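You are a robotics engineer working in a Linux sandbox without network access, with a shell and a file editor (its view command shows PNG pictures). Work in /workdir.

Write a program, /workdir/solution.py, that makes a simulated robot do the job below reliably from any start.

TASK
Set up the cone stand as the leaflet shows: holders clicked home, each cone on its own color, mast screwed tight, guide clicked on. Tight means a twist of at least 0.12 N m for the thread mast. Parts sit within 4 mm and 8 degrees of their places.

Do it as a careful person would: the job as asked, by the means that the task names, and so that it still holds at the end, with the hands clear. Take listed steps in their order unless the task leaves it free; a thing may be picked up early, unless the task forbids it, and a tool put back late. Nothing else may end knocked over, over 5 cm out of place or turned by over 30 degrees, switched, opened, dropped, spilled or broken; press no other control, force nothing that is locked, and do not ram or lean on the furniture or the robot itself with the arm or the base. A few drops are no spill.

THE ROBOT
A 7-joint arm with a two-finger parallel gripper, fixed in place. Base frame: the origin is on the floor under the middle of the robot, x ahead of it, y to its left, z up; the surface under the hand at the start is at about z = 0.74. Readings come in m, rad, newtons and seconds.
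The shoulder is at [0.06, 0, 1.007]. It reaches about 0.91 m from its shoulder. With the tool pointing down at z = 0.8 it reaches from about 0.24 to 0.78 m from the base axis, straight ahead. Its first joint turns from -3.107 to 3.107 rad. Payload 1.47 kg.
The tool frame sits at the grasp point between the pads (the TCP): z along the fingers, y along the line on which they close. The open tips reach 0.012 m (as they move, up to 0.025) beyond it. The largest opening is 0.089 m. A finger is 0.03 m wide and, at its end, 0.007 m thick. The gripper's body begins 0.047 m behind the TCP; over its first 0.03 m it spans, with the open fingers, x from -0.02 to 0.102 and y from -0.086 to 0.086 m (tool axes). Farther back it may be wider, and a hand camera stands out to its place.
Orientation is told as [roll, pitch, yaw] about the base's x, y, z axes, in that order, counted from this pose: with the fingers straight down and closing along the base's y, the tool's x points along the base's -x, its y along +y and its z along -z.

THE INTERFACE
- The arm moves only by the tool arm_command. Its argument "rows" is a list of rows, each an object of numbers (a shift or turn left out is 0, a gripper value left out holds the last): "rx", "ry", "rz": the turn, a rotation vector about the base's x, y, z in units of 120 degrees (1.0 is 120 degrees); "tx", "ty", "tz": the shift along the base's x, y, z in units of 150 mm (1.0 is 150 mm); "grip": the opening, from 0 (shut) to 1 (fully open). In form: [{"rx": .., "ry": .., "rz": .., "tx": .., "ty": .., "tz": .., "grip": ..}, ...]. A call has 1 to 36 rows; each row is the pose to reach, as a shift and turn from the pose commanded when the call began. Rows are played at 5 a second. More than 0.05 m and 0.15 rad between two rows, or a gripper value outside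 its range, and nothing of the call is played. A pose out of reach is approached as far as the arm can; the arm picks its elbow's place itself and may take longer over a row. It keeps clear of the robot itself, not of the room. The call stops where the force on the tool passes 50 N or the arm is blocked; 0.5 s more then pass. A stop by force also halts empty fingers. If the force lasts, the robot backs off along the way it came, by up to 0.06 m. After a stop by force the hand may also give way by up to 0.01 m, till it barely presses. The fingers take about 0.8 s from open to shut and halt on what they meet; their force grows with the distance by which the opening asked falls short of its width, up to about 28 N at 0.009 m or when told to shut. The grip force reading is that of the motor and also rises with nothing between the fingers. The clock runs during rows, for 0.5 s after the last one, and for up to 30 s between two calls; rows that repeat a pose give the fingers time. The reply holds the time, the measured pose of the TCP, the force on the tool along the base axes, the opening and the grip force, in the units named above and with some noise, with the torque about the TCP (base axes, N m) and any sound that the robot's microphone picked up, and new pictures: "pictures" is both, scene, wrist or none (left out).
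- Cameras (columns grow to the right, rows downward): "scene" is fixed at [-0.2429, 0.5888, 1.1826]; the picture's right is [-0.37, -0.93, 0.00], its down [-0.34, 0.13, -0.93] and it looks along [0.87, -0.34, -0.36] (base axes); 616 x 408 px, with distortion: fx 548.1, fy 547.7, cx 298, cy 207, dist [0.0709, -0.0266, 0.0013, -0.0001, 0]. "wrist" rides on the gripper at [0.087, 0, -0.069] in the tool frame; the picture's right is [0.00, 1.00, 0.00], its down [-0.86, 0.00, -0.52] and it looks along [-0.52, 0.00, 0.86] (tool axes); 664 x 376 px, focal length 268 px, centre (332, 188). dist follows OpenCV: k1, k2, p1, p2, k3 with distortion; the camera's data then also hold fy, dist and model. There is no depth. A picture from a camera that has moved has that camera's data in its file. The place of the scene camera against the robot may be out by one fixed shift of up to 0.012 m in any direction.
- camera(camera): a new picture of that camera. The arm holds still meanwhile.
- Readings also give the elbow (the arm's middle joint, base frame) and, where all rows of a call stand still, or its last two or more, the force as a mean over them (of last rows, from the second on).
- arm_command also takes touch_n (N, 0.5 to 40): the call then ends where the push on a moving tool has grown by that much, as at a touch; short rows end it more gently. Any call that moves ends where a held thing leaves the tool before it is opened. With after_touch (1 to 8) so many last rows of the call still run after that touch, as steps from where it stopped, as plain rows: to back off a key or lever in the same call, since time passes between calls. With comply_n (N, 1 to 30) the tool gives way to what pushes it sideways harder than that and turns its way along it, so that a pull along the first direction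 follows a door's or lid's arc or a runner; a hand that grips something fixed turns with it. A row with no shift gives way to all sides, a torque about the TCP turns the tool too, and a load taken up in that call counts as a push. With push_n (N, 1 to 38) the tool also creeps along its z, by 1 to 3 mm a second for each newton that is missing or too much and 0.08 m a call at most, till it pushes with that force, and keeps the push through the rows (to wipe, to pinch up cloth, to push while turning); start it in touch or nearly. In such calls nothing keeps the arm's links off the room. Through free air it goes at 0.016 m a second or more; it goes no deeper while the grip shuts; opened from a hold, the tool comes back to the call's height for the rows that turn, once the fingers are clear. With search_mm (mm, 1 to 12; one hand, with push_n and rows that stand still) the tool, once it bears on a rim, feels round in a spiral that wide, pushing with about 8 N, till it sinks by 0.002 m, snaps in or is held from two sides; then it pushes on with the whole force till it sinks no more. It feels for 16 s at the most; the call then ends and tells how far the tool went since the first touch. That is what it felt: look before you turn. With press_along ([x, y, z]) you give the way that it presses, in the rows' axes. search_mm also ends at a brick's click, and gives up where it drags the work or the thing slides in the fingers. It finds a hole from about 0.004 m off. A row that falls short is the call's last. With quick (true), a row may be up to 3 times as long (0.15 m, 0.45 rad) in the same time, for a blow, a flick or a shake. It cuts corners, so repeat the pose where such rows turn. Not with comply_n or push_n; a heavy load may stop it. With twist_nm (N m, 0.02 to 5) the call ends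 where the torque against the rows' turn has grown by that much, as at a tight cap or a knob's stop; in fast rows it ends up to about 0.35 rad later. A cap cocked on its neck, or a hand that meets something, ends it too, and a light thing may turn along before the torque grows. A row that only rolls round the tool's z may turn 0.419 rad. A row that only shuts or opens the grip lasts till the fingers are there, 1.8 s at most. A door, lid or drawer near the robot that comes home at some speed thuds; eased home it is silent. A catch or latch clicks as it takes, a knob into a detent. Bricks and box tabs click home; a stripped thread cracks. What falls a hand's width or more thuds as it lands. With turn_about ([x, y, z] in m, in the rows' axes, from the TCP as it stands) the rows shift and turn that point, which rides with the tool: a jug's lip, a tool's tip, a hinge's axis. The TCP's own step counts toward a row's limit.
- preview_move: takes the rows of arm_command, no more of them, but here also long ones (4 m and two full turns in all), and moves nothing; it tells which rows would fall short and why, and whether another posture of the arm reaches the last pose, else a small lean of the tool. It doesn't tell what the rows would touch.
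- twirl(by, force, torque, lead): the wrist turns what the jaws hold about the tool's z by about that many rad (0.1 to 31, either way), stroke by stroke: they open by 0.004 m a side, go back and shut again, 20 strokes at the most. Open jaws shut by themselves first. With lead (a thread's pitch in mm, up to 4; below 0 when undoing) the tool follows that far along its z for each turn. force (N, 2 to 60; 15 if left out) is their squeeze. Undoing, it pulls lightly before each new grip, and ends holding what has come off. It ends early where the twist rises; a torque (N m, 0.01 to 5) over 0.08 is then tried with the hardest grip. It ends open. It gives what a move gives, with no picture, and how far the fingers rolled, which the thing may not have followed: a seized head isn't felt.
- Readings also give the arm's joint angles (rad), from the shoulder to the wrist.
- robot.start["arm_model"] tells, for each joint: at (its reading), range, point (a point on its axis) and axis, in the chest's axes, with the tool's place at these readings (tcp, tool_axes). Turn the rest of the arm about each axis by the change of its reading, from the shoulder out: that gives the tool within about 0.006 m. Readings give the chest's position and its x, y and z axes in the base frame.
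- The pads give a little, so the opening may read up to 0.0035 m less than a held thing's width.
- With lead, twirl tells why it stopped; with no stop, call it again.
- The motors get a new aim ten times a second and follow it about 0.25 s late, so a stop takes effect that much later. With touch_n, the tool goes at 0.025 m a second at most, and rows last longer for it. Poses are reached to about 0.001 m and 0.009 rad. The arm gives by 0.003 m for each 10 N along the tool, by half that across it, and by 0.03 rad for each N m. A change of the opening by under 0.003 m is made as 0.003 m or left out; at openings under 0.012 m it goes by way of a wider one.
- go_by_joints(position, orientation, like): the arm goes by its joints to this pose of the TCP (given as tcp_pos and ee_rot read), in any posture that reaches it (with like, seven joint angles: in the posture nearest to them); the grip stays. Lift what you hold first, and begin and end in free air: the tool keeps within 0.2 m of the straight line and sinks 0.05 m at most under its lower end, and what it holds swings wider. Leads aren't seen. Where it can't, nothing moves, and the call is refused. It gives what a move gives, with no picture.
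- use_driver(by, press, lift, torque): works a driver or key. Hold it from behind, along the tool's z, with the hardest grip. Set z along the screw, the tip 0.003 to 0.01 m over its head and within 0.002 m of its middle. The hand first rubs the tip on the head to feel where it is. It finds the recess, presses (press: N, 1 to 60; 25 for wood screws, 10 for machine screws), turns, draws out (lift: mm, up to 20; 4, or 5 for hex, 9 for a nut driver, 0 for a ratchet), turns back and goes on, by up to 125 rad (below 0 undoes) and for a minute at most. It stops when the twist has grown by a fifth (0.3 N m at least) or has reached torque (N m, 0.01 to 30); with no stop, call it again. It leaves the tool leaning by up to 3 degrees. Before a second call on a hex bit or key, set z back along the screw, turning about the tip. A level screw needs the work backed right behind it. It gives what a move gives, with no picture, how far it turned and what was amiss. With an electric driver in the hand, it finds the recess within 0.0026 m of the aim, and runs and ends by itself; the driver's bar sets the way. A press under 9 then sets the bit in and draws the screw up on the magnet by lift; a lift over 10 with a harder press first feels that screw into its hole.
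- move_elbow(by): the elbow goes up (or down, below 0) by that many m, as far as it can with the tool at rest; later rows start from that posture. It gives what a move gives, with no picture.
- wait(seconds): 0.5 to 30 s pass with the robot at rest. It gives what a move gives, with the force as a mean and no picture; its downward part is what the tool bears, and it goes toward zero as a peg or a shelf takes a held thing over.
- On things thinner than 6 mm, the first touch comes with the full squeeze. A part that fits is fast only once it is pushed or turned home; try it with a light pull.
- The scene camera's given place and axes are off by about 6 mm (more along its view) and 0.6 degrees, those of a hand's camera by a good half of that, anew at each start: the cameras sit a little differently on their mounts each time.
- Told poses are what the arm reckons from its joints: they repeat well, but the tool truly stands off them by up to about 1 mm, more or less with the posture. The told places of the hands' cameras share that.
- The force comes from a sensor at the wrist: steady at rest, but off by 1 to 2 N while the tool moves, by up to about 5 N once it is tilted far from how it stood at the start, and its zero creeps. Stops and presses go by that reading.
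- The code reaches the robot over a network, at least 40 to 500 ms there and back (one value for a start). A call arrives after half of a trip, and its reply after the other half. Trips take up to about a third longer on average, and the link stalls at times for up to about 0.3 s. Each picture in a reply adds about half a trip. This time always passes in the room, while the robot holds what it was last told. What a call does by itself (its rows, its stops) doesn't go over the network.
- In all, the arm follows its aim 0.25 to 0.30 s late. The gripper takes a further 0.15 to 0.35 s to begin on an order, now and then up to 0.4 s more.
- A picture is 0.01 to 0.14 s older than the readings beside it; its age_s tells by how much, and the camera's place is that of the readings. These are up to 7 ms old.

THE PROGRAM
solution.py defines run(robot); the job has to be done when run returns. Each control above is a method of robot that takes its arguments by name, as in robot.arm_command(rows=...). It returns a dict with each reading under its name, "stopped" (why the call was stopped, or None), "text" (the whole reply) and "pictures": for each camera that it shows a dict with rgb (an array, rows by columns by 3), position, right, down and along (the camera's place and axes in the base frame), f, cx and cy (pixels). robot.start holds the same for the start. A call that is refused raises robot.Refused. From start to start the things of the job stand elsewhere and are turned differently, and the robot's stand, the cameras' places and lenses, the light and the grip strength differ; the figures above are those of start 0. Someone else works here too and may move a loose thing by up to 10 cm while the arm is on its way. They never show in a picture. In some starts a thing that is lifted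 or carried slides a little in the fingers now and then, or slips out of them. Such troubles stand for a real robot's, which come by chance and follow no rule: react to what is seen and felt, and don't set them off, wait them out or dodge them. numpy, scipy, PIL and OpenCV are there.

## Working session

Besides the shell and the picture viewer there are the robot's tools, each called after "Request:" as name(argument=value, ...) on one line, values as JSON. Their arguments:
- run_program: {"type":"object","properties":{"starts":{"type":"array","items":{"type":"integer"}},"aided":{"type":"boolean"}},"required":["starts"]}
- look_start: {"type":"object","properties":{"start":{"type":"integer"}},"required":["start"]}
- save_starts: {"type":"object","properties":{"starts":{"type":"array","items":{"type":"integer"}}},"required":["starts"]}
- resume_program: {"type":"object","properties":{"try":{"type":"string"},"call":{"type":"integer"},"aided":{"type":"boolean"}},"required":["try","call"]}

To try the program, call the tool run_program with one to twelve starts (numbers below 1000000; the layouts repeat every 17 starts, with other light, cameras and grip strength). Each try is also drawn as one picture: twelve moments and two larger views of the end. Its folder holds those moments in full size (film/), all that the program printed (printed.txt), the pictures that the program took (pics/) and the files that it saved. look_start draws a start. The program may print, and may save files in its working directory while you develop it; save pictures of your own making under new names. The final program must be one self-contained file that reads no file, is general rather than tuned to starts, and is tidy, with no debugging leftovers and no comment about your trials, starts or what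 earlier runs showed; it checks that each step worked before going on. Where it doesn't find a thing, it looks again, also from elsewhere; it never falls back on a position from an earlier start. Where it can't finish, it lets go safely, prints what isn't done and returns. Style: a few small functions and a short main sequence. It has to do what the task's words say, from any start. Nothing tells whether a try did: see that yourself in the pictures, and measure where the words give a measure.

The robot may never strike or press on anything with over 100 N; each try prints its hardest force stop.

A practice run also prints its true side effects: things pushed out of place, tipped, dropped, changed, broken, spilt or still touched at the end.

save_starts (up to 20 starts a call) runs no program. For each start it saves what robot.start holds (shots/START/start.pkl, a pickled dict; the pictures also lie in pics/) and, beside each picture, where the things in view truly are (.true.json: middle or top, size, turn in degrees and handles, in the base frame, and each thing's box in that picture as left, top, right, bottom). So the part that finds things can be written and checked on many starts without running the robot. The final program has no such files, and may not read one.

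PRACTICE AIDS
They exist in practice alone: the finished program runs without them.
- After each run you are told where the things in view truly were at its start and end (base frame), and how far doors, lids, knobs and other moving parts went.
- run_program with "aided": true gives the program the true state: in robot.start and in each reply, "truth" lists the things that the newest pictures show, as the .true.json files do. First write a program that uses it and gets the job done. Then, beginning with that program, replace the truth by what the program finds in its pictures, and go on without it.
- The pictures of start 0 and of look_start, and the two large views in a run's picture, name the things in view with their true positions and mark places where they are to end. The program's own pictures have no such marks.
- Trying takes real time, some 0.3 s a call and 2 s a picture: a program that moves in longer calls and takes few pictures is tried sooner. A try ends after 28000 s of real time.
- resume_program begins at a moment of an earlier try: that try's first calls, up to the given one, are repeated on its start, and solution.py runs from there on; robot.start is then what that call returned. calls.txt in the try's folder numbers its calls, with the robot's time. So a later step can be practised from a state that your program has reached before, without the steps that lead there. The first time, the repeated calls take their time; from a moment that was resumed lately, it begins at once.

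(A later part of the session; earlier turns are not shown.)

```bash
cd /workdir/dev; cat p1.py
```

```text
"""Sets up the cone stand: holders clicked home, cones on their colours, mast tight, guide on."""
import collections
import contextlib
import itertools

import cv2
import numpy as np
from scipy.spatial import Delaunay
from scipy.spatial.transform import Rotation

UP = np.array([0., 0., 1.])
SHOULDER = np.array([.06, 0., 1.007])
TOOL_DOWN = np.diag([-1., 1., -1.])
TABLE_GUESS = .74
PLATE, PLATE_HALF, BOSS, PIN = .017, .095, .0131, .034
PINS = .052 * np.array([[1, 1, 0], [-1, 1, 0], [-1, -1, 0], [1, -1, 0]])
RING, RING_HEIGHT, RING_SPAN, SPOKES = .046, .0015, .008, np.radians(np.arange(0, 360, 60))
LEAFLET = .42, .27, .577
COLOURS = ("blue", "red", "green", "yellow")
# Lowest and highest hue, saturation, value, and value against the surroundings, of each tint.
TINTS = {"red": ((-14, .5, .1, 0), (14, 1, 1, 9)), "yellow": ((35, .6, .15, 0), (68, 1, 1, 9)),
         "green": ((80, .33, .08, 0), (155, 1, 1, 9)), "blue": ((200, .3, .08, 0), (245, 1, 1, 9)),
         "pale": ((-60, 0, .3, 0), (300, .45, 1, 9)), "dark": ((-60, 0, 0, 0), (300, .5, .36, .68))}


class Trouble(Exception):
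    """A step did not work out, so the table has to be looked over again."""


# ---------------------------------------------------------------- geometry

def turn(vector):
    return Rotation.from_rotvec(vector).as_matrix()


def unit(v):
    return v / (np.linalg.norm(v, axis=-1, keepdims=True) + 1e-12)


def wrap(angle):
    return (angle + np.pi) % (2 * np.pi) - np.pi


def heading(angle):
    return np.stack([np.cos(angle), np.sin(angle), 0 * angle], -1)


def bearing(v):
    return np.arctan2(v[..., 1], v[..., 0])


def tipped(yaw, tilt):
    """Axes whose z is tipped from the vertical by `tilt` towards `yaw`."""
    return turn(yaw * UP) @ turn([0, tilt, 0])


def righting(axis, goal=UP):
    """The shortest turn that brings `axis` onto `goal`."""
    about = np.cross(axis, goal)
    return turn(unit(about) * np.arctan2(np.linalg.norm(about), axis @ goal))


def hand(yaw, lean=0., roll=0.):
    """Tool axes with the camera on the side `yaw`; the fingers lean towards it and roll across it."""
    return tipped(yaw + np.pi, lean) @ TOOL_DOWN @ turn([roll, 0, 0])


def circle(radius, height, gap=.004):
    """Points on a level circle, and the circle's direction at each."""
    count = max(10, int(2 * np.pi * radius / gap))
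    out = heading(np.arange(count) * 2 * np.pi / count)
    return radius * out + height * UP, np.cross(UP, out)


class Shape:
    """A turned part: profile and visible rims as (radius, height) in mm, and how it can rest.

    A rest is a tilt in degrees and the foot's height over the ground; `key` is the height of
    the point on the axis that shows the part's tint; with `wire`, the last two rims are the two
    sides of a wire of that radius."""

    def __init__(self, profile, rims, key=0., rests=(), discs=(), wire=0.):
        self.radii, self.heights = np.array(profile, float).T / 1000
        self.heights += 1e-7 * np.arange(len(profile))
        self.key, self.rests = key, rests
        circles = [circle(r / 1000, h / 1000) for r, h in rims]
        circles += [(circle(r / 1000, 0)[0] + pin, circle(r / 1000, 0)[1]) for r in discs for pin in PINS]
        self.rim_points, self.rim_ways = (np.concatenate(part) for part in zip(*circles))
        sides = [0] * (len(circles) - 2) + [-wire / 1000, wire / 1000]
        self.rim_bulges = np.repeat(sides, [len(points) for points, _ in circles])[:, None]
        levels = np.arange(self.heights[0] + .002, self.heights[-1] - .001, .003)
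        self.sides = self.radius(levels), levels, (self.radius(levels + 1e-5) - self.radius(levels)) / 1e-5
        skin = [circle(r, h, .008)[0] for r, h in zip(self.radius(levels[::3]), levels[::3])]
        self.skin = np.concatenate(skin + [self.rim_points[::2]])
        self.leanings = [(tilt, -(self.skin @ tipped(0, np.radians(tilt))[2]).min()) for tilt in range(0, 181, 18)]

    def radius(self, height):
        return np.interp(height, self.heights, self.radii, 0, 0)

    def outline(self, eyes):
        """Edge points, their directions and whether they show, from each eye in the part's frame."""
        radius, level, slope = (np.tile(v, 2) for v in self.sides)
        cosine = (radius + slope * (eyes[:, 2:] - level)) / (np.hypot(eyes[:, :1], eyes[:, 1:2]) + 1e-9)
        side = np.repeat([1, -1], len(level) // 2)
        out = heading(bearing(eyes)[:, None] + side * np.arccos(np.clip(cosine, -1, 1)))
        rims = self.rim_points + self.rim_bulges * unit(np.cross(self.rim_ways, eyes[:, None] - self.rim_points))
        points = np.hstack([radius[:, None] * out + level[:, None] * UP, rims])
        ways = np.hstack([slope[:, None] * out + UP, np.broadcast_to(self.rim_ways, rims.shape)])
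        steps = np.array([.002, .005, .01, .02, .04, .07])[:, None, None, None]
        rays = points + steps * unit(eyes[:, None] - points)
        shows = (np.hypot(rays[..., 0], rays[..., 1]) > self.radius(rays[..., 2]) - 3e-4).all(0)
        shows[:, :len(level)] &= np.abs(cosine) < 1
        return points, ways, shows


KNOB = [(4.8, 121.8), (10.8, 121.8), (10.8, 150), (5, 150.6), (5, 165.2), (2.8, 165.2), (2.8, 178.6)]
KNOB_RIMS = [(10.8, 121.8), (10.3, 150.6), (5.1, 165.2), (2.8, 177.8)]
SHAPES = {
    "base": Shape([(11.6, 0), (11.6, 13.1)], [(11.6, 13.1), (4.4, 13.1)], discs=(38, 11.7)),
    "holder": Shape([(16.6, 0), (16.6, 12), (11.9, 38), (10, 40)], [(3.5, 0), (16.6, 0), (10, 40), (3, 40)],
                    .017, [(0, 0), (100, .0185), (180, .04)]),
    "cone": Shape([(26, 0), (25, 2), (27.2, 9.5), (21, 75.7), (12.3, 84), (12.1, 93.8)],
                  [(26, 0), (27.2, 9.5), (21, 75.7), (12.3, 84), (12.1, 93.8), (6.6, 93.8)],
                  .035, [(0, 0), (95, .0278)]),
    "mast": Shape([(2.5, 0), (3, 1), (3, 7), (3.8, 8), (3.8, 12.6), (4.6, 12.6)] + KNOB, [(2.5, 0)] + KNOB_RIMS,
                  .135, [(0, .0055), (87, .0045)]),
    "knob": Shape([(4.8, 100)] + KNOB, KNOB_RIMS, .135),
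    "guide": Shape([(8.4, 0), (8.4, 26.7)], [(8.4, 0), (8.4, 26.7), (46, 1.5), (46, 1.5)],
                   .02, [(0, 0), (146, .027)], wire=1.9),
    "block": Shape([(42, 0), (42, 40)], [(42, 40), (28, 40), (14, 40)]),
}


class Thing:
    """Something on the table: the middle of its foot, and its axes with z along it."""

    def __init__(self, kind, foot, axes=np.eye(3), tint=None):
        self.kind, self.shape, self.foot, self.axes, self.tint = kind, SHAPES[kind], foot, axes, tint

    def __str__(self):
        return f"{self.tint} cone" if self.kind == "cone" else self.kind

    @property
    def axis(self):
        return self.axes[:, 2]

    @property
    def key(self):
        return self.foot + self.shape.key * self.axis

    @property
    def upright(self):
        return self.axis[2] > .95

    @property
    def slanted(self):
        return abs(self.axis[2]) < .95

    @property
    def tilt(self):
        return np.arccos(np.clip(self.axis[2], -1, 1))

    def at(self, points):
        return self.foot + points @ self.axes.T

    def moved(self, shift, twist=np.eye(3), pivot=0.):
        return Thing(self.kind, twist @ (self.foot - pivot) + pivot + shift, twist @ self.axes, self.tint)

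    def become(self, other):
        self.foot, self.axes = other.foot, other.axes

    def outline(self, eye):
        points, ways, shows = self.shape.outline(((eye - self.foot) @ self.axes)[None])
        return self.at(points[shows]), ways[shows] @ self.axes.T


def hand_boxes(opening):
    """Low and high corners of boxes round the hand in tool axes; the first five show in pictures."""
    half, tip = opening / 2, .025 - .013 * (opening / .089) ** 2
    links = .053 + .4 * opening
    return np.array([
        [(-.015, half, tip - .022), (.015, half + .0075, tip)],
        [(-.015, -half - .0075, tip - .022), (.015, -half, tip)],
        [(-.016, half, tip - .06), (.016, half + .014, tip - .02)],
        [(-.016, -half - .014, tip - .06), (.016, -half, tip - .02)],
        [(-.02, -links, -.065), (.02, links, tip - .06)],
        [(-.03, -max(links, .055), -.13), (.03, max(links, .055), -.047)],
        [(-.045, -.048, -.3), (.045, .048, -.13)],
        [(-.06, -.03, -.13), (-.03, .03, -.085)],
        [(.03, -.015, -.135), (.09, .015, -.09)],
        [(.07, -.022, -.105), (.112, .022, -.066)]])


# ---------------------------------------------------------------- vision

def sample(image, pixels):
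    """The image's values at fractional pixels; zero outside it."""
    flat = pixels.reshape(-1, 2).astype("f4")
    padded = np.concatenate([flat, np.zeros((256 - len(flat) % 256, 2), "f4")]).reshape(-1, 256, 2)
    values = cv2.remap(image, padded, None, cv2.INTER_LINEAR).reshape((-1,) + image.shape[2:])
    return values[:len(flat)].reshape(pixels.shape[:-1] + image.shape[2:])


def edge_tensor(rgb):
    """Products of the gradients of brightness and colour, relative to the local light."""
    red, green, blue = np.moveaxis(rgb, 2, 0)
    layers = np.dstack([rgb.mean(2), 1.5 * (red - blue), .7 * (red + blue - 2 * green)])
    light = 32 * (cv2.GaussianBlur(rgb.mean(2), (0, 0), 5)[..., None] + 20)
    gx, gy = cv2.Scharr(layers, -1, 1, 0) / light, cv2.Scharr(layers, -1, 0, 1) / light
    return np.dstack([(gx * gx).sum(2), (gx * gy).sum(2), (gy * gy).sum(2)])


def edge_strength(tensor, across):
    """Strength of the edges that run at right angles to the direction `across`."""
    x, y = across[..., 0], across[..., 1]
    wanted = tensor[..., 0] * x * x + 2 * tensor[..., 1] * x * y + tensor[..., 2] * y * y
    return np.sqrt(np.maximum(3 * wanted - 2 * (tensor[..., 0] + tensor[..., 2]), 0))


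def sureness(strength):
    return strength ** 2 / (strength ** 2 + .01 ** 2)


class View:
    """A wrist picture. `mount` is the shared correction of the camera's told place and axes."""

    def __init__(self, picture, mount, hand_corners):
        self.mount, self.hand_corners, self.raw = mount, hand_corners, picture["rgb"]
        self.told_eye = np.array(picture["position"], float)
        self.told_axes = np.array([picture["right"], picture["down"], picture["along"]], float).T
        self.f, self.centre = picture["f"], np.array([picture["cx"], picture["cy"]]) - .5
        rgb = cv2.GaussianBlur(self.raw.astype("f4"), (0, 0), .7)
        hue, saturation, value = cv2.split(cv2.cvtColor(rgb / 255, cv2.COLOR_RGB2HSV))
        around = cv2.blur(value, (61, 61)) + 1e-3
        self.looks = np.dstack([(hue + 60) % 360 - 60, saturation, value, value / around])
        self.tensor = edge_tensor(rgb)
        self.edge_maps = None

    @property
    def eye(self):
        return self.told_eye + self.told_axes @ self.mount[:3]

    @property
    def axes(self):
        return self.told_axes @ turn(self.mount[3:])

    def project(self, points):
        seen = (points - self.eye) @ self.axes
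        return np.clip(self.centre + self.f * seen[..., :2] / np.maximum(seen[..., 2:], 1e-3), -3e4, 3e4)

    def across(self, points, ways):
        """Pixels of outline points, and the directions across the outline there."""
        pixels = self.project(points)
        along = unit(self.project(points + 1e-4 * ways) - pixels)
        return pixels, np.stack([-along[..., 1], along[..., 0]], -1)

    def tint(self, name):
        low, high = np.array(TINTS[name], float)
        return cv2.inRange(self.looks, low, high + 1e-3).astype("f4") / 255

    def clear(self, things=()):
        """Mask of the pixels that neither the hand nor these things cover."""
        mask = np.pad(np.ones(np.array(self.raw.shape[:2]) - 6, "f4"), 3)
        solids = list(self.hand_corners)
        for thing in things:
            rims = [thing.at(circle(r, h)[0]) for r, h in zip(thing.shape.radii, thing.shape.heights)]
            solids += [np.concatenate(pair) for pair in zip(rims, rims[1:])]
        for solid in solids:
            cv2.fillConvexPoly(mask, cv2.convexHull(np.round(self.project(solid)).astype("i4")), 0)
        return cv2.erode(mask, np.ones((5, 5)))

    def nearest_edges(self, pixels, across, reach):
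        """How far across the outline the best edge within reach lies, and how sure it is."""
        steps = np.arange(-np.ceil(reach) - 1, np.ceil(reach) + 1.1, .5)
        line = edge_strength(sample(self.tensor, pixels[:, None] + steps[:, None] * across[:, None]), across[:, None])
        inner = line[:, 2:-2]
        merit = (inner >= line[:, 1:-3]) * (inner >= line[:, 3:-1]) * inner / (inner + .03)
        merit *= np.exp(-.5 * (1.5 * steps[2:-2] / reach) ** 2)
        best = merit.argmax(1) + 2
        before, peak, after = (line[np.arange(len(best)), best + k] for k in (-2, 0, 2))
        shift = np.clip(.5 * (before - after) / np.minimum(before - 2 * peak + after, -1e-6), -.6, .6)
        return steps[best] + shift, (merit.max(1) > 0) * sureness(peak)

    def rough_edges(self, pixels, across):
        """Whether an edge of about the right direction lies near each pixel."""
        if self.edge_maps is None:
            maps = np.array([sureness(edge_strength(self.tensor, way)) for way in heading(np.arange(8) * np.pi / 8)], "f4")
            maps = np.array([cv2.dilate(layer, np.ones((3, 3))) for layer in maps])
            self.edge_maps = maps - .6 * np.roll(maps, 4, 0)
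        rows, columns = self.raw.shape[:2]
        x, y = np.moveaxis(np.round(pixels).astype(int), -1, 0)
        layer = np.round(bearing(across) * 8 / np.pi).astype(int) % 8
        return self.edge_maps[layer, y.clip(0, rows - 1), x.clip(0, columns - 1)]


def fit(thing, views, spread, frame=np.eye(3), others=(), reaches=(5, 4, 3, 2, 1.5, 1.5), mount_spread=0.):
    """Moves a thing till its outline lies on the edges; returns the share that does in the best views.

    `spread` tells how far it may be off: three shifts and three turns, along the axes of `frame`."""
    spread = np.r_[spread, mount_spread * np.repeat([1, 2], 3)]
    foot, axes, pivot, mount = thing.foot, thing.axes, thing.key, views[0].mount.copy()
    masks = [view.clear([other for other in others if other is not thing and (
        thing.kind == "base" or np.linalg.norm(other.key - view.eye) < np.linalg.norm(pivot - view.eye))])
        for view in views]
    change = np.zeros(12)
    for reach in reaches:
        normal, pull, shares = np.eye(12), -change, []
        for view, mask in zip(views, masks):
            points, ways = thing.outline(view.eye)
            pixels, across = view.across(points, ways)
            shown = sample(mask, pixels) > .99
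            if shown.sum() < max(12, .2 * len(shown)):
                continue
            points, across = points[shown], across[shown]
            offset, sure = view.nearest_edges(pixels[shown], across, reach)
            seen = (points - view.eye) @ view.axes
            slope = np.c_[across, -(across * seen[:, :2]).sum(1) / seen[:, 2]] * view.f / seen[:, 2:]
            way = slope @ view.axes.T
            rates = np.hstack([way @ frame, np.cross(points - thing.key, way) @ frame, -slope, np.cross(slope, seen)]) * spread
            weight = sure / (1 + (offset / (.4 * reach)) ** 2)
            normal += rates.T @ (rates * weight[:, None])
            pull += rates.T @ (weight * offset)
            shares.append(np.mean(sure * (np.abs(offset) < 1.2)))
        change = change + np.linalg.solve(normal, pull)
        shift, twist, remount = np.split(change * spread, [3, 6])
        twist = turn(frame @ twist)
        thing.foot, thing.axes = pivot + frame @ shift + twist @ (foot - pivot), twist @ axes
        views[0].mount[:] = mount + remount
    best = sorted(shares)[-3:]
    return sum(best) / max(len(best) + .3 * (len(views) > 1), 1)


def refit(thing, views, trials, spread, **options):
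    """Fits a thing from one first guess after another, till one fits well, and keeps the best fit."""
    best = 0.
    for trial in trials:
        score = fit(trial, views, spread, **options)
        if score > best + .01:
            best = score
            thing.become(trial)
        if best > .82:
            break
    return best


def table_grid(step):
    """Cells of a level grid over all that the arm can reach."""
    x, y = np.meshgrid(np.arange(-.4, .92, step), np.arange(-.92, .92, step), indexing="ij")
    return np.stack([x + SHOULDER[0], y, 0 * x], -1)


def tint_share(views, points, name):
    """The share of the views of each point in which it has that tint."""
    hits = count = 0
    for view in views:
        pixels, mask = view.project(points), view.clear()
        hits, count = hits + sample(view.tint(name) * mask, pixels), count + sample(mask, pixels)
    return hits / np.maximum(count, 1)


def bare_radius(views, points):
    """How far the table is seen to be bare round each point."""
    radius = np.zeros(points.shape[:-1])
    for view in views:
        tensor = edge_tensor(cv2.GaussianBlur(view.raw.astype("f4"), (0, 0), 1.6))
        slope = np.sqrt(tensor[..., 0] + tensor[..., 2])
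        plain = (slope < max(.009, 5 * np.percentile(slope, 25))) * view.clear() * view.tint("pale")
        room = cv2.distanceTransform(plain.astype("u1"), cv2.DIST_L2, 3)
        depth = (points - view.eye) @ view.axes[:, 2]
        radius = np.maximum(radius, sample(room, view.project(points)) * depth / view.f)
    return radius


def find_base(views, height):
    """The base, with its axes as the leaflet draws it from above, and the colour at each pin; or None."""
    step = .005
    cells = table_grid(step) + height * UP
    band = np.abs(np.hypot(*np.mgrid[-7:8, -7:8]) * step - .029) < .006
    maps = np.array([cv2.filter2D(tint_share(views, cells, name), -1, band / band.sum()) for name in COLOURS])
    best = (.3, None, None)
    for yaw in np.radians(np.arange(0, 90, 4)):
        shifts = np.round(PINS @ turn(yaw * UP).T / step).astype(int)
        at_pins = np.array([np.roll(maps, -shift[:2], (1, 2)) for shift in shifts])
        score = at_pins.max(0).min(0) * at_pins.max(1).min(0)
        x, y = np.unravel_index(score.argmax(), score.shape)
        if score[x, y] > best[0]:
            first = at_pins[:, COLOURS.index("red"), x, y].argmax()
            best = (score[x, y], Thing("base", cells[x, y], turn((yaw + first * np.pi / 2) * UP)),
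                    [COLOURS[k] for k in np.roll(at_pins[:, :, x, y].argmax(1), -first)])
    return best[1:]


def fit_spokes(guide, views):
    """Turns the guide's axes so that their x runs along a spoke; returns how clearly the spokes show."""
    turns = np.radians(np.arange(0, 60, 2))
    ways = heading(turns[:, None, None] + SPOKES[:, None]) @ guide.axes.T
    points = guide.at(RING_HEIGHT * UP) + np.linspace(.3, .9, 14)[:, None] * RING * ways
    evidence, count = 0, 30
    for view in views:
        pixels, across = view.across(points, ways)
        shown = sample(view.clear(), pixels)
        evidence, count = evidence + (view.rough_edges(pixels, across) * shown).sum((1, 2)), count + shown.sum((1, 2))
    wave = np.mean(evidence / count * np.exp(1j * len(SPOKES) * turns))
    guide.axes = guide.axes @ turn(np.angle(wave) / len(SPOKES) * UP)
    return 4 * abs(wave)


def matched_points(views):
    """Points in space at which features of two views meet."""
    sift, features, points = cv2.SIFT_create(contrastThreshold=.02), [], [np.zeros((0, 3))]
    for view in views:
        marks, looks = sift.detectAndCompute(cv2.cvtColor(view.raw, cv2.COLOR_RGB2GRAY), view.clear().astype("u1"))
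        if len(marks) > 1:
            rays = np.c_[(cv2.KeyPoint_convert(marks) - view.centre) / view.f, np.ones(len(marks))]
            features.append((view.eye, unit(rays @ view.axes.T), looks))
    for (eye, rays, looks), (eye2, rays2, looks2) in itertools.combinations(features, 2):
        pairs = np.array([(best.queryIdx, best.trainIdx) for best, second in cv2.BFMatcher().knnMatch(looks, looks2, k=2)
                          if best.distance < .8 * second.distance], int).reshape(-1, 2)
        first, second = rays[pairs[:, 0]], rays2[pairs[:, 1]]
        normal = np.cross(first, second)
        spread = (normal * normal).sum(1)
        depth = (np.cross(eye2 - eye, second) * normal).sum(1) / (spread + 1e-9)
        meet = (np.abs(unit(normal) @ (eye2 - eye)) < .002) & (depth > .05) & (spread > .02)
        points.append((eye + depth[:, None] * first)[meet])
    return np.concatenate(points)


def find_leaflet(views, height):
    """Points all over the leaflet, which is the printed plane that leans back; or None."""
    width, tall, slant = LEAFLET
    points = matched_points(views)
    points = points[np.abs(points[:, 2] - height - tall / 2) < tall / 2 - .012]
    points = points[np.unique(np.round(points / .008), axis=0, return_index=True)[1]]
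    if len(points) < 12:
        return None
    backs = heading(np.radians(np.arange(360)))
    depths = backs @ points.T - slant * (points[:, 2] - height)
    votes = np.array([np.exp(-((row[:, None] - row) / .004) ** 2).sum(1) for row in depths])
    way, best = np.unravel_index(votes.argmax(), votes.shape)
    if votes.max() < 10:
        return None
    along, rising = np.cross(UP, backs[way]), UP + slant * backs[way]
    foot = depths[way, best] * backs[way] + height * UP
    printed = np.percentile(points[np.abs(depths[way] - depths[way, best]) < .004] @ along, [8, 92])
    slack = max(width - np.ptp(printed), .01) / 2
    middles = foot + (printed.mean() + np.arange(-slack, slack, .002))[:, None] * along
    sides = np.concatenate([end * along + np.arange(.01, .2, .005)[:, None] * rising for end in (-width / 2, width / 2)])
    evidence = 0
    for view in views:
        pixels, across = view.across(middles[:, None] + sides, rising)
        evidence += (view.rough_edges(pixels, across) * sample(view.clear(), pixels)).sum(1)
    face = np.linspace(-.52, .52, 25)[:, None, None] * width * along + np.linspace(0, tall, 19)[:, None] * rising
    return middles[evidence.argmax()] + face


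def match_outline(shape, cells, poses, views):
    """How well the outline meets the edges, for each pose (rows) with its key point at each cell."""
    middle = cells.mean(0)
    feet = middle - shape.key * poses[:, :, 2]
    total, count = np.zeros((2, len(poses), len(cells)))
    for view, mask in views:
        shifts = view.project(cells) - view.project(middle)
        if not sample(mask, view.project(cells)).any():
            continue
        points, ways, shows = shape.outline(np.einsum("nij,ni->nj", poses, view.eye - feet))
        back = poses.transpose(0, 2, 1)
        pixels, across = view.across(feet[:, None] + points @ back, ways @ back)
        pixels = pixels[:, None] + shifts[:, None]
        weight = sample(mask, pixels) * (shows / shows.sum(1, keepdims=True))[:, None]
        total += (view.rough_edges(pixels, across[:, None]) * weight).sum(2)
        count += weight.sum(2)
    return total / (count + .3)


def guesses(kind, tint, views, cells, rests, most):
    """The likeliest poses of a thing at the ground's cells, so many for each way of resting."""
    shape, masked = SHAPES[kind], [(view, view.clear()) for view in views]
    for tilt, height in rests:
        yaws = np.arange(18 if tilt % 180 else 1) * np.pi / 9
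        poses, found = np.array([tipped(yaw, np.radians(tilt)) for yaw in yaws]), []
        keys = cells + (height + shape.key * poses[0, 2, 2]) * UP
        keys = keys[tint_share(views, keys, tint) > .45]
        tiles = np.floor(keys / (.04, .04, .01)) @ (1e6, 1e3, 1)
        for tile in np.unique(tiles):
            near = keys[tiles == tile]
            score = match_outline(shape, near, poses, masked)
            for pose in np.argsort(-score.max(1))[:2]:
                foot = near[score[pose].argmax()] - shape.key * poses[pose, :, 2]
                found.append((score[pose].max(), Thing(kind, foot, poses[pose], tint)))
        yield from (thing for _, thing in sorted(found, key=lambda pair: -pair[0])[:most])
```

```bash
cd /workdir/dev; cat p2.py
```

```text
# ---------------------------------------------------------------- the arm

class Arm:
    """The arm, its hand and wrist camera, and the thing that the hand holds."""

    def __init__(self, robot):
        self.robot, self.mount = robot, np.zeros(6)
        self.held, self.taken_at, self.clicked = None, None, False
        self.read(robot.start)
        self.aim = self.pos

    @property
    def pos(self):
        return self.pose[0]

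    @property
    def axes(self):
        return self.pose[1]

    def read(self, reply):
        pose = np.array(reply["tcp_pos"]), Rotation.from_euler("xyz", reply["ee_rot"]).as_matrix() @ TOOL_DOWN
        if self.held:
            self.held.become(carried(self.held, self.pose, pose))
        self.reply, self.pose, self.opening = reply, pose, reply["grip_width"]
        self.clicked |= any(word in str(reply.get("heard")) for word in ("snap", "click"))

    def call(self, control, **arguments):
        try:
            self.read(getattr(self.robot, control)(**arguments))
        except self.robot.Refused as refusal:
            raise Trouble(f"a move was refused: {refusal}") from None
        if self.held and (self.opening < SHUT or "left" in (self.reply["stopped"] or "")):
            lost, self.held = self.held, None
            raise Trouble(f"the {lost} is no longer in the hand")
        return self.reply

    def rows(self, poses):
        """Command rows for successive poses, with turns that may go on past half a circle."""
        rows, last = [], np.array([0, 0, 0, 1.])
        for pos, axes in poses:
            twist = Rotation.from_matrix(axes @ self.axes.T).as_quat()
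            last = twist if twist @ last >= 0 else -twist
            angles = 2 * np.arccos(np.clip(last[3], -1, 1)) * unit(last[:3])
            values = np.r_[(pos - self.aim) / .15, angles / np.radians(120)]
            rows.append(dict(zip(("tx", "ty", "tz", "rx", "ry", "rz"), values.tolist())))
        return rows

    def can_follow(self, poses):
        picked = [poses[k] for k in np.unique(np.linspace(0, len(poses) - 1, 24).astype(int))]
        return "fall short" not in self.robot.preview_move(rows=self.rows(picked))["text"]

    def play(self, poses, **options):
        """Plays poses and keeps track of the commanded place, which each move misses a little."""
        rows, self.aim = self.rows(poses), poses[-1][0]
        try:
            return self.call("arm_command", rows=rows, **options)["stopped"]
        finally:
            miss = self.pos - self.aim
            self.aim = self.aim + np.where(np.abs(miss) > .0015, 1, .2) * miss

    def follow(self, poses):
        """Goes through closely spaced poses in free air."""
        for first in range(0, len(poses), 25):
            part = poses[first:first + 25]
            if self.play(part + part[-1:] * 2) or np.linalg.norm(self.pos - part[-1][0]) > .02:
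                raise Trouble(f"the arm did not arrive ({self.reply['stopped']})")

    def move(self, pos, axes=None):
        self.follow(line(self.pose, (pos, self.axes if axes is None else axes), .015))

    def lift(self, height):
        self.move(in_reach(self.pos + height * UP, self.axes))

    def feel(self, pos, force, stride=.004, back=UP):
        """Goes down onto `pos` from the direction `back`; tells whether it met something on the way."""
        above = pos + (self.pos[2] - pos[2]) / back[2] * back, self.axes
        poses = line(above, (pos, self.axes), max(stride, abs(pos[2] - self.pos[2]) / 32))
        if self.play([above] + poses + poses[-1:], touch_n=force):
            return True
        if self.pos[2] < pos[2] + .002:
            return False
        self.aim = pos
        self.play([self.pose] * 2)
        return True

    def press(self, depth):
        """Pushes something down by that depth, harder each time, until a click is heard."""
        home = self.aim - depth * UP
        for force in PRESS_FORCES:
            if not self.clicked:
                self.feel(home - force * ARM_GIVE * UP, force, .0012)

    def grip(self, opening):
        self.call("arm_command", rows=[{"grip": min(opening / .089, 1.)}] * 2)

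    def jump(self, pos, axes):
        """Goes by the joints, high over the table, into the plain posture with the elbow up."""
        angles = Rotation.from_matrix(axes @ TOOL_DOWN.T).as_euler("xyz")
        self.call("go_by_joints", position=pos.tolist(), orientation=angles.tolist(),
                  like=[float(bearing(pos - SHOULDER)), .2, 0, 1.7, 0, 1., 0])
        self.aim = pos

    def look(self):
        picture = self.call("arm_command", rows=[{}], pictures="wrist")["pictures"]["wrist"]
        return View(picture, self.mount, self.pos + corners(hand_boxes(self.opening)[:5]) @ self.axes.T)


def carried(thing, start, end):
    """Where a thing gets to that rides with the tool from one pose to another."""
    return thing.moved(end[0] - start[0], end[1] @ start[1].T, start[0])


def corners(boxes):
    return boxes[:, list(itertools.product((0, 1), repeat=3)), [0, 1, 2]]


def line(start, end, stride):
    """Evenly spaced poses after `start` and up to `end`."""
    shift, twist = end[0] - start[0], Rotation.from_matrix(end[1] @ start[1].T).as_rotvec()
    count = int(max(np.linalg.norm(shift) / stride, np.linalg.norm(twist) / .11)) + 1
    return [(start[0] + share * shift, turn(share * twist) @ start[1]) for share in np.arange(1, count + 1) / count]


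def outward(pos):
    return heading(bearing(pos - SHOULDER))


def wrist_place(pos, axes):
    return pos - .247 * axes[:, 2] - .076 * unit(outward(pos) - (outward(pos) @ axes[:, 2]) * axes[:, 2])


def spare_reach(pos, axes):
    return .641 - np.linalg.norm(wrist_place(pos, axes) - SHOULDER)


def in_reach(pos, axes):
    """The place, drawn towards the robot as far as the arm needs."""
    for _ in range(3):
        pos = pos + min(spare_reach(pos, axes), 0) * outward(pos)
    return pos


def hand_yaw(pos, axes):
    """The camera's side, counted from straight out; the last joint cannot pass half a turn."""
    return wrap(bearing(axes[:, 1]) + np.pi / 2 - bearing(pos - SHOULDER))


def route(start, end, rise, bend):
    """Poses that go up, round the robot (bent towards it by `bend`) and down.

    The hand turns about the vertical where it leans least, which keeps the wrist from winding up."""
    radii, sides, yaws, tilts = [], [], [], []
    for pos, axes in start, end:
        radii.append(np.linalg.norm((pos - SHOULDER)[:2]))
        sides.append(bearing(pos - SHOULDER))
        yaws.append(hand_yaw(pos, axes))
        tilts.append(turn(-(sides[-1] + yaws[-1]) * UP) @ axes)
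    twist = Rotation.from_matrix(tilts[1] @ tilts[0].T).as_rotvec()
    spin, tilt = np.ptp(yaws) + 1e-3, np.linalg.norm(twist) + 1e-3
    height = max(start[0][2], end[0][2]) + rise
    count = int(max((np.linalg.norm((end[0] - start[0])[:2]) + 2 * abs(bend)) / .026, (spin + tilt + np.ptp(sides)) / .108)) + 1
    across = []
    for share in np.arange(count + 1) / count:
        done = share * (spin + tilt)
        spun, tilted = (done, done - spin) if tilts[0][2, 2] < tilts[1][2, 2] else (done - tilt, done)
        radius, side = np.interp(share, (0, 1), radii) - bend * np.sin(np.pi * share), np.interp(share, (0, 1), sides)
        axes = turn((side + np.interp(spun, (0, spin), yaws)) * UP) @ turn(np.clip(tilted / tilt, 0, 1) * twist) @ tilts[0]
        across.append((in_reach(SHOULDER + radius * heading(side) + (height - SHOULDER[2]) * UP, axes), axes))
    up, down = line(start, across[0], .025), line(across[-1], end, .025)
    level = [pose for pair in zip(across, across[1:]) for pose in line(*pair, .035)]
    return up + up[-1:] + level + level[-1:] + down


def box_gap(points, boxes):
    outside = np.maximum(np.maximum(boxes[:, :1] - points, points - boxes[:, 1:]), 0)
    return np.sqrt((outside ** 2).sum(2).min(initial=1.))


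def clearance(pose, opening, cloud, floor, held=None):
    """The least distance from the hand, the wrist and a held thing to the points and the table."""
    pos, axes = pose
    boxes, wrist = hand_boxes(opening), wrist_place(pos, axes)
    local = (cloud - pos) @ axes
    gaps = [box_gap(local[(local[:, 2] < .06) & (np.abs(local[:, :2]).max(1) < .15)], boxes),
            np.linalg.norm(cloud - wrist, axis=1).min() - .055, wrist[2] - .05 - floor,
            (corners(boxes[4:]) @ axes[2]).min() + pos[2] - floor]
    if held:
        skin = held.shape.skin
        gaps.append(box_gap((cloud - held.foot) @ held.axes, np.array([[skin.min(0), skin.max(0)]])))
    return min(gaps)


def awkwardness(pose, opening, cloud, floor, held=None):
    """A cost for working in this pose; infinite where it cannot be done."""
    spare, yaw = spare_reach(*pose), abs(hand_yaw(*pose))
    elbow_room = np.linalg.norm((wrist_place(*pose) - SHOULDER)[:2]) - .165
    if spare < 0 or yaw > 2.85 or elbow_room < 0:
        return np.inf
    gap = clearance(pose, opening, cloud, floor, held)
    if gap < .003:
        return np.inf
    wants = (.018 - gap) / .008, (.04 - spare) / .03, (.06 - elbow_room) / .04
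    return sum(max(want, 0) ** 2 for want in wants) + .12 * yaw ** 2


def ways(arm, table, goal):
    """Ways to a pose that keep clear of everything known, the lowest and safest first."""
    cloud, narrow = table.cloud(arm.held), []
    for rise, bend in ROUTES:
        poses = route(arm.pose, goal, rise, bend)
        gaps = np.array([clearance(pose, arm.opening, cloud, table.height, arm.held and carried(arm.held, arm.pose, pose))
                         for pose in [arm.pose] + poses])
        risk = np.sum(np.maximum(min(.022, max(gaps[0], gaps[-1])) - gaps, 0) ** 2) * 1e4
        if gaps.min() > min(.003, gaps[0] - 1e-4):
            if risk < .2:
                yield poses
            else:
                narrow.append((risk + 4 * (rise + abs(bend)), poses))
    yield from (poses for _, poses in sorted(narrow, key=lambda way: way[0]))


def travel(arm, table, goal):
    """Goes to a pose; where the joints allow no way, the arm first changes its posture high up."""
    for first in True, False:
        for poses in itertools.islice(ways(arm, table, goal), 4):
            if arm.can_follow(poses):
                return arm.follow(poses)
        if first:
            rise_clear(arm)
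    raise Trouble("no clear way was found")


def survey_pose(radius, side, lean):
    return SHOULDER + radius * heading(np.float64(side)) + .053 * UP, hand(side, lean)


def rise_clear(arm):
    """Brings the hand up over everything and the arm into its plain posture."""
    top, side = np.r_[arm.pos[:2], max(arm.pos[2], SAFE_HEIGHT)], bearing(arm.pos - SHOULDER)
    for axes in arm.axes, hand(side + hand_yaw(*arm.pose)), hand(side):
        poses = route(arm.pose, (in_reach(top, axes), axes), 0, 0)
        if arm.can_follow(poses):
            arm.follow(poses)
            break
    arm.jump(*survey_pose(.48, side, .55))


# ---------------------------------------------------------------- the table

class Table:
    """What is known of the table: the base, the loose parts, the obstacles and the work done."""

    def __init__(self):
        self.height, self.base, self.colours, self.leaflet, self.block = TABLE_GUESS, None, None, None, None
        self.loose, self.spots, self.doubtful, self.known_ground = [], [], [], np.zeros((0, 3))
        self.seated, self.fast = set(), set()

    def seat(self, kind, colour=None):
        """A part as it sits when it is in its place on the base."""
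        place = PINS[self.colours.index(colour)] if colour else SEATS[kind] * UP
        return Thing(kind, self.base.at(place), self.base.axes, colour if kind == "cone" else SHAPE_TINTS[kind])

    def unseat(self, step):
        self.seated.discard(step)
        self.fast.discard(step)

    def undone(self):
        return [step for step in STEPS if step not in self.fast]

    def things(self, but=None):
        things = self.loose + [self.seat(*step) for step in STEPS if step in self.seated] + [self.block] * bool(self.block)
        return [thing for thing in things if not but or thing.kind != but.kind or np.linalg.norm(thing.key - but.key) > .015]

    def missing(self, kind, tint):
        """How many parts of this kind and tint have not been found."""
        return (4 if kind == "holder" else 1) - sum((thing.kind, thing.tint) == (kind, tint) for thing in self.things())

    def ground(self, points):
        on_base = np.abs((points - self.base.foot) @ self.base.axes)[..., :2].max(-1) < PLATE_HALF
        return self.height + PLATE * on_base

    def on_plate(self, thing):
        return np.mean(self.ground(thing.at(thing.shape.skin)) > self.height) > .05

    def supports(self, thing):
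        """Whether a thing in that pose could be resting on the ground or on something else."""
        skin = thing.at(thing.shape.skin)
        grounded = abs((skin[:, 2] - self.ground(skin)).min()) < .012
        return grounded or np.linalg.norm(self.cloud() - thing.key, axis=1).min() < .06

    def cloud(self, but=None):
        """Points on everything that the hand must not touch."""
        parts = [thing.at(thing.shape.skin) for thing in self.things(but)]
        if self.base:
            ticks = np.linspace(-PLATE_HALF, PLATE_HALF, 20)
            parts.append(self.base.at(np.array(list(itertools.product(ticks, ticks, [0])))))
            parts += [self.base.at(circle(radius, height)[0] + middle) for middle, radius, height in
                      [(pin, .003, PIN) for pin in PINS] + [(pin, .003, PIN / 2) for pin in PINS] + [(0, .0116, BOSS)]]
        if self.leaflet is not None:
            parts.append(self.leaflet.reshape(-1, 3))
        return np.concatenate(parts + [SHOULDER[None]])


def within(points, others):
    """Which points lie inside the outline of the others, seen from above."""
    hull = cv2.convexHull(others[:, :2].astype("f4"))[:, 0]
    return Delaunay(hull).find_simplex(points[:, :2]) >= 0


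def sight_base(arm, table):
    """Looks round until the base shows, and returns its direction."""
    ahead = bearing(arm.pos - SHOULDER)
    for swing in 0, .6, -.6, 1.2, -1.2, 1.8, -1.8:
        travel(arm, table, survey_pose(.48, np.clip(ahead + swing, -1.6, 1.6), .55))
        base, _ = find_base([arm.look()], table.height + PLATE)
        if base:
            return bearing(base.foot - SHOULDER)
    raise Trouble("the base was not found")


def measure_base(table, views, tries):
    trials = [table.base.moved(nudge) for nudge in NUDGES[:tries]]
    return refit(table.base, views, trials, [.003, .003, 0, 0, 0, .05], others=table.things())


def calibrate(arm, table, views):
    """Corrects the camera's mount from views of the base with the hand turned four ways."""
    side = bearing(table.base.foot - SHOULDER)
    close = []
    for yaw in -2.3, -.77, .77, 2.3:
        axes = hand(side + yaw)
        travel(arm, table, (in_reach(table.base.foot + .225 * UP, axes), axes))
        close.append(arm.look())
    fit(table.base, views + close, [.01, .01, .005, 0, 0, .1], reaches=(10, 8, 6, 4, 3, 2, 2, 1.5), mount_spread=.004)
    if min(fit(table.base, [view], np.zeros(6), reaches=[2]) for view in close) < .5:
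        arm.mount[:] = 0
        raise Trouble("the base could not be measured")
    table.height = table.base.foot[2] - PLATE
    return close


def candidates(table, views, kind, tint, cells, rests):
    """Fitted poses of a part with their scores; the long mast is first sought by its knob alone."""
    known, found = table.things(), []
    options = {"others": known, "reaches": (6, 4, 3, 2, 1.5, 1.5)}
    for thing in guesses("knob" if kind == "mast" else kind, tint, views, cells, rests, 4 + 3 * table.missing(kind, tint)):
        score = fit(thing, views, ANYHOW, **options)
        if kind == "guide":
            score += .3 * (fit_spokes(thing, views) - .4)
        elif kind == "mast":
            thing = Thing(kind, thing.foot, thing.axes, tint)
            swings = (0, .12, -.12, np.pi, np.pi + .12, np.pi - .12) if score > .4 else ()
            trials = [thing.moved(0., turn(swing * thing.axes[:, 1]), thing.key) for swing in swings]
            score = (score + refit(thing, views, trials, ANYHOW, **options)) / 2
        found.append((score - .15 * any(np.linalg.norm(thing.key - key) < .02 for key in table.doubtful), thing))
    return found


def adopt(table, found):
    """Adds the best of the candidates to the table's loose things, as long as such are missing."""
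    for score, thing in sorted(found, key=lambda pair: -pair[0]):
        taken = any(np.linalg.norm(thing.key - other.key) < .026 for other in table.things()
                    if other.kind != "block" and COVERS.get(other.kind) != thing.kind)
        likely = score > LEAST_QUALITY[thing.kind] and not taken and table.supports(thing)
        if likely and table.missing(thing.kind, thing.tint):
            table.loose.append(thing)
            if thing.kind == "mast" and thing.upright and table.ground(thing.foot) == table.height:
                table.block = Thing("block", np.r_[thing.foot[:2], table.height])


def find_parts(table, views, cells, bare):
    """Looks for the missing parts: at rest on the ground, then leaning on the base or the block."""
    for kind, tint in PARTS:
        if table.missing(kind, tint):
            adopt(table, candidates(table, views, kind, tint, cells[bare < .025], SHAPES[kind].rests))
    props = [(table.base.foot, .135)] + [(thing.foot, .04) for thing in table.things() if thing.kind == "block"]
    for kind, tint in PARTS:
        if table.missing(kind, tint):
            near = np.any([np.linalg.norm(cells - middle, axis=1) < size + max(SHAPES[kind].key, .04)
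                           for middle, size in props], 0)
            levels = table.height + np.arange(0, CLIMB[kind], PLATE / 3)
            raised = np.concatenate([cells[near] * (1, 1, 0) + level * UP for level in levels])
            adopt(table, candidates(table, views, kind, tint, raised, SHAPES[kind].leanings))


def sits(table, views, kind, colour=None):
    """How high over its seat the pictures show that part, or None if it is not on."""
    seat, others = table.seat(kind, colour), table.things(but=table.seat(kind, colour))
    part = seat.moved(0.)
    trials = [seat.moved(height * UP) for height in np.arange(0, JOINTS[kind].caught, .005)]
    score = refit(part, views, trials, [.001, .001, .003, .02, .02, 0], others=others)
    tint = max(COLOURS, key=lambda name: tint_share(views, part.at(part.shape.skin), name).mean())
    shift, joint = part.key - seat.key, JOINTS[kind]
    centred = np.linalg.norm(shift[:2]) < .004 + joint.lean * seat.shape.key
    on = score > LEAST_QUALITY[kind] - .03 and centred and -.004 < shift[2] < joint.caught + .002
    return shift[2] if on and (kind != "cone" or tint == colour) else None


def review(table, views):
    """Brings the known parts up to date and drops those that are no longer there."""
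    for kind, colour in reversed(STEPS):
        if (kind, colour) in table.fast and (kind == "holder" or (COVERS.get(kind), colour) in table.seated):
            continue
        height = sits(table, views, kind, colour)
        (table.seated.discard if height is None else table.seated.add)((kind, colour))
        if height is None or height > HOME[kind]:
            table.fast.discard((kind, colour))
    table.loose = [thing for thing in table.loose
                   if fit(thing, views, ANYHOW, others=table.things()) > LEAST_QUALITY[thing.kind] + .1]


def work_area(table):
    """Cells on the ground round the base that are within reach and not under the leaflet."""
    cells = table_grid(.004).reshape(-1, 3)
    cells[:, 2] = table.ground(cells)
    wanted = np.abs(np.linalg.norm((cells - SHOULDER)[:, :2], axis=1) - .54) < .34
    wanted &= np.linalg.norm(cells - table.base.foot, axis=1) < .58
    if table.leaflet is not None:
        wanted &= ~within(cells, table.leaflet.reshape(-1, 3))
    return cells[wanted]


def survey(arm, table, shift):
    """Looks the whole table over and finds the base, the parts, the leaflet and the bare spots."""
    rise_clear(arm)
    arm.grip(0)
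    side, views = bearing(table.base.foot - SHOULDER) if table.base else sight_base(arm, table), []
    for radius, swing, lean in SURVEY:
        travel(arm, table, survey_pose(radius, side + shift + swing, lean))
        views.append(arm.look())
    if not arm.mount.any() or measure_base(table, views, 7) < .6:
        base, colours = find_base(views, table.height + PLATE)
        if base is None:
            raise Trouble("the base was not found")
        table.base, table.colours = base, colours
        if not arm.mount.any():
            views += calibrate(arm, table, views)
        measure_base(table, views, 19)
    if table.leaflet is None:
        table.leaflet = find_leaflet(views, table.height)
    review(table, views)
    cells = work_area(table)
    bare = bare_radius(views, cells)
    find_parts(table, views, cells, bare)
    table.known_ground = np.concatenate([table.known_ground, table.cloud()[table.cloud()[:, 2] < table.height + .02]])
    roomy = (bare > .028) & within(cells, table.known_ground) & (np.round(cells[:, :2] / .004) % 4 == 0).all(1)
    table.spots = list(zip(cells[roomy], bare[roomy]))
```

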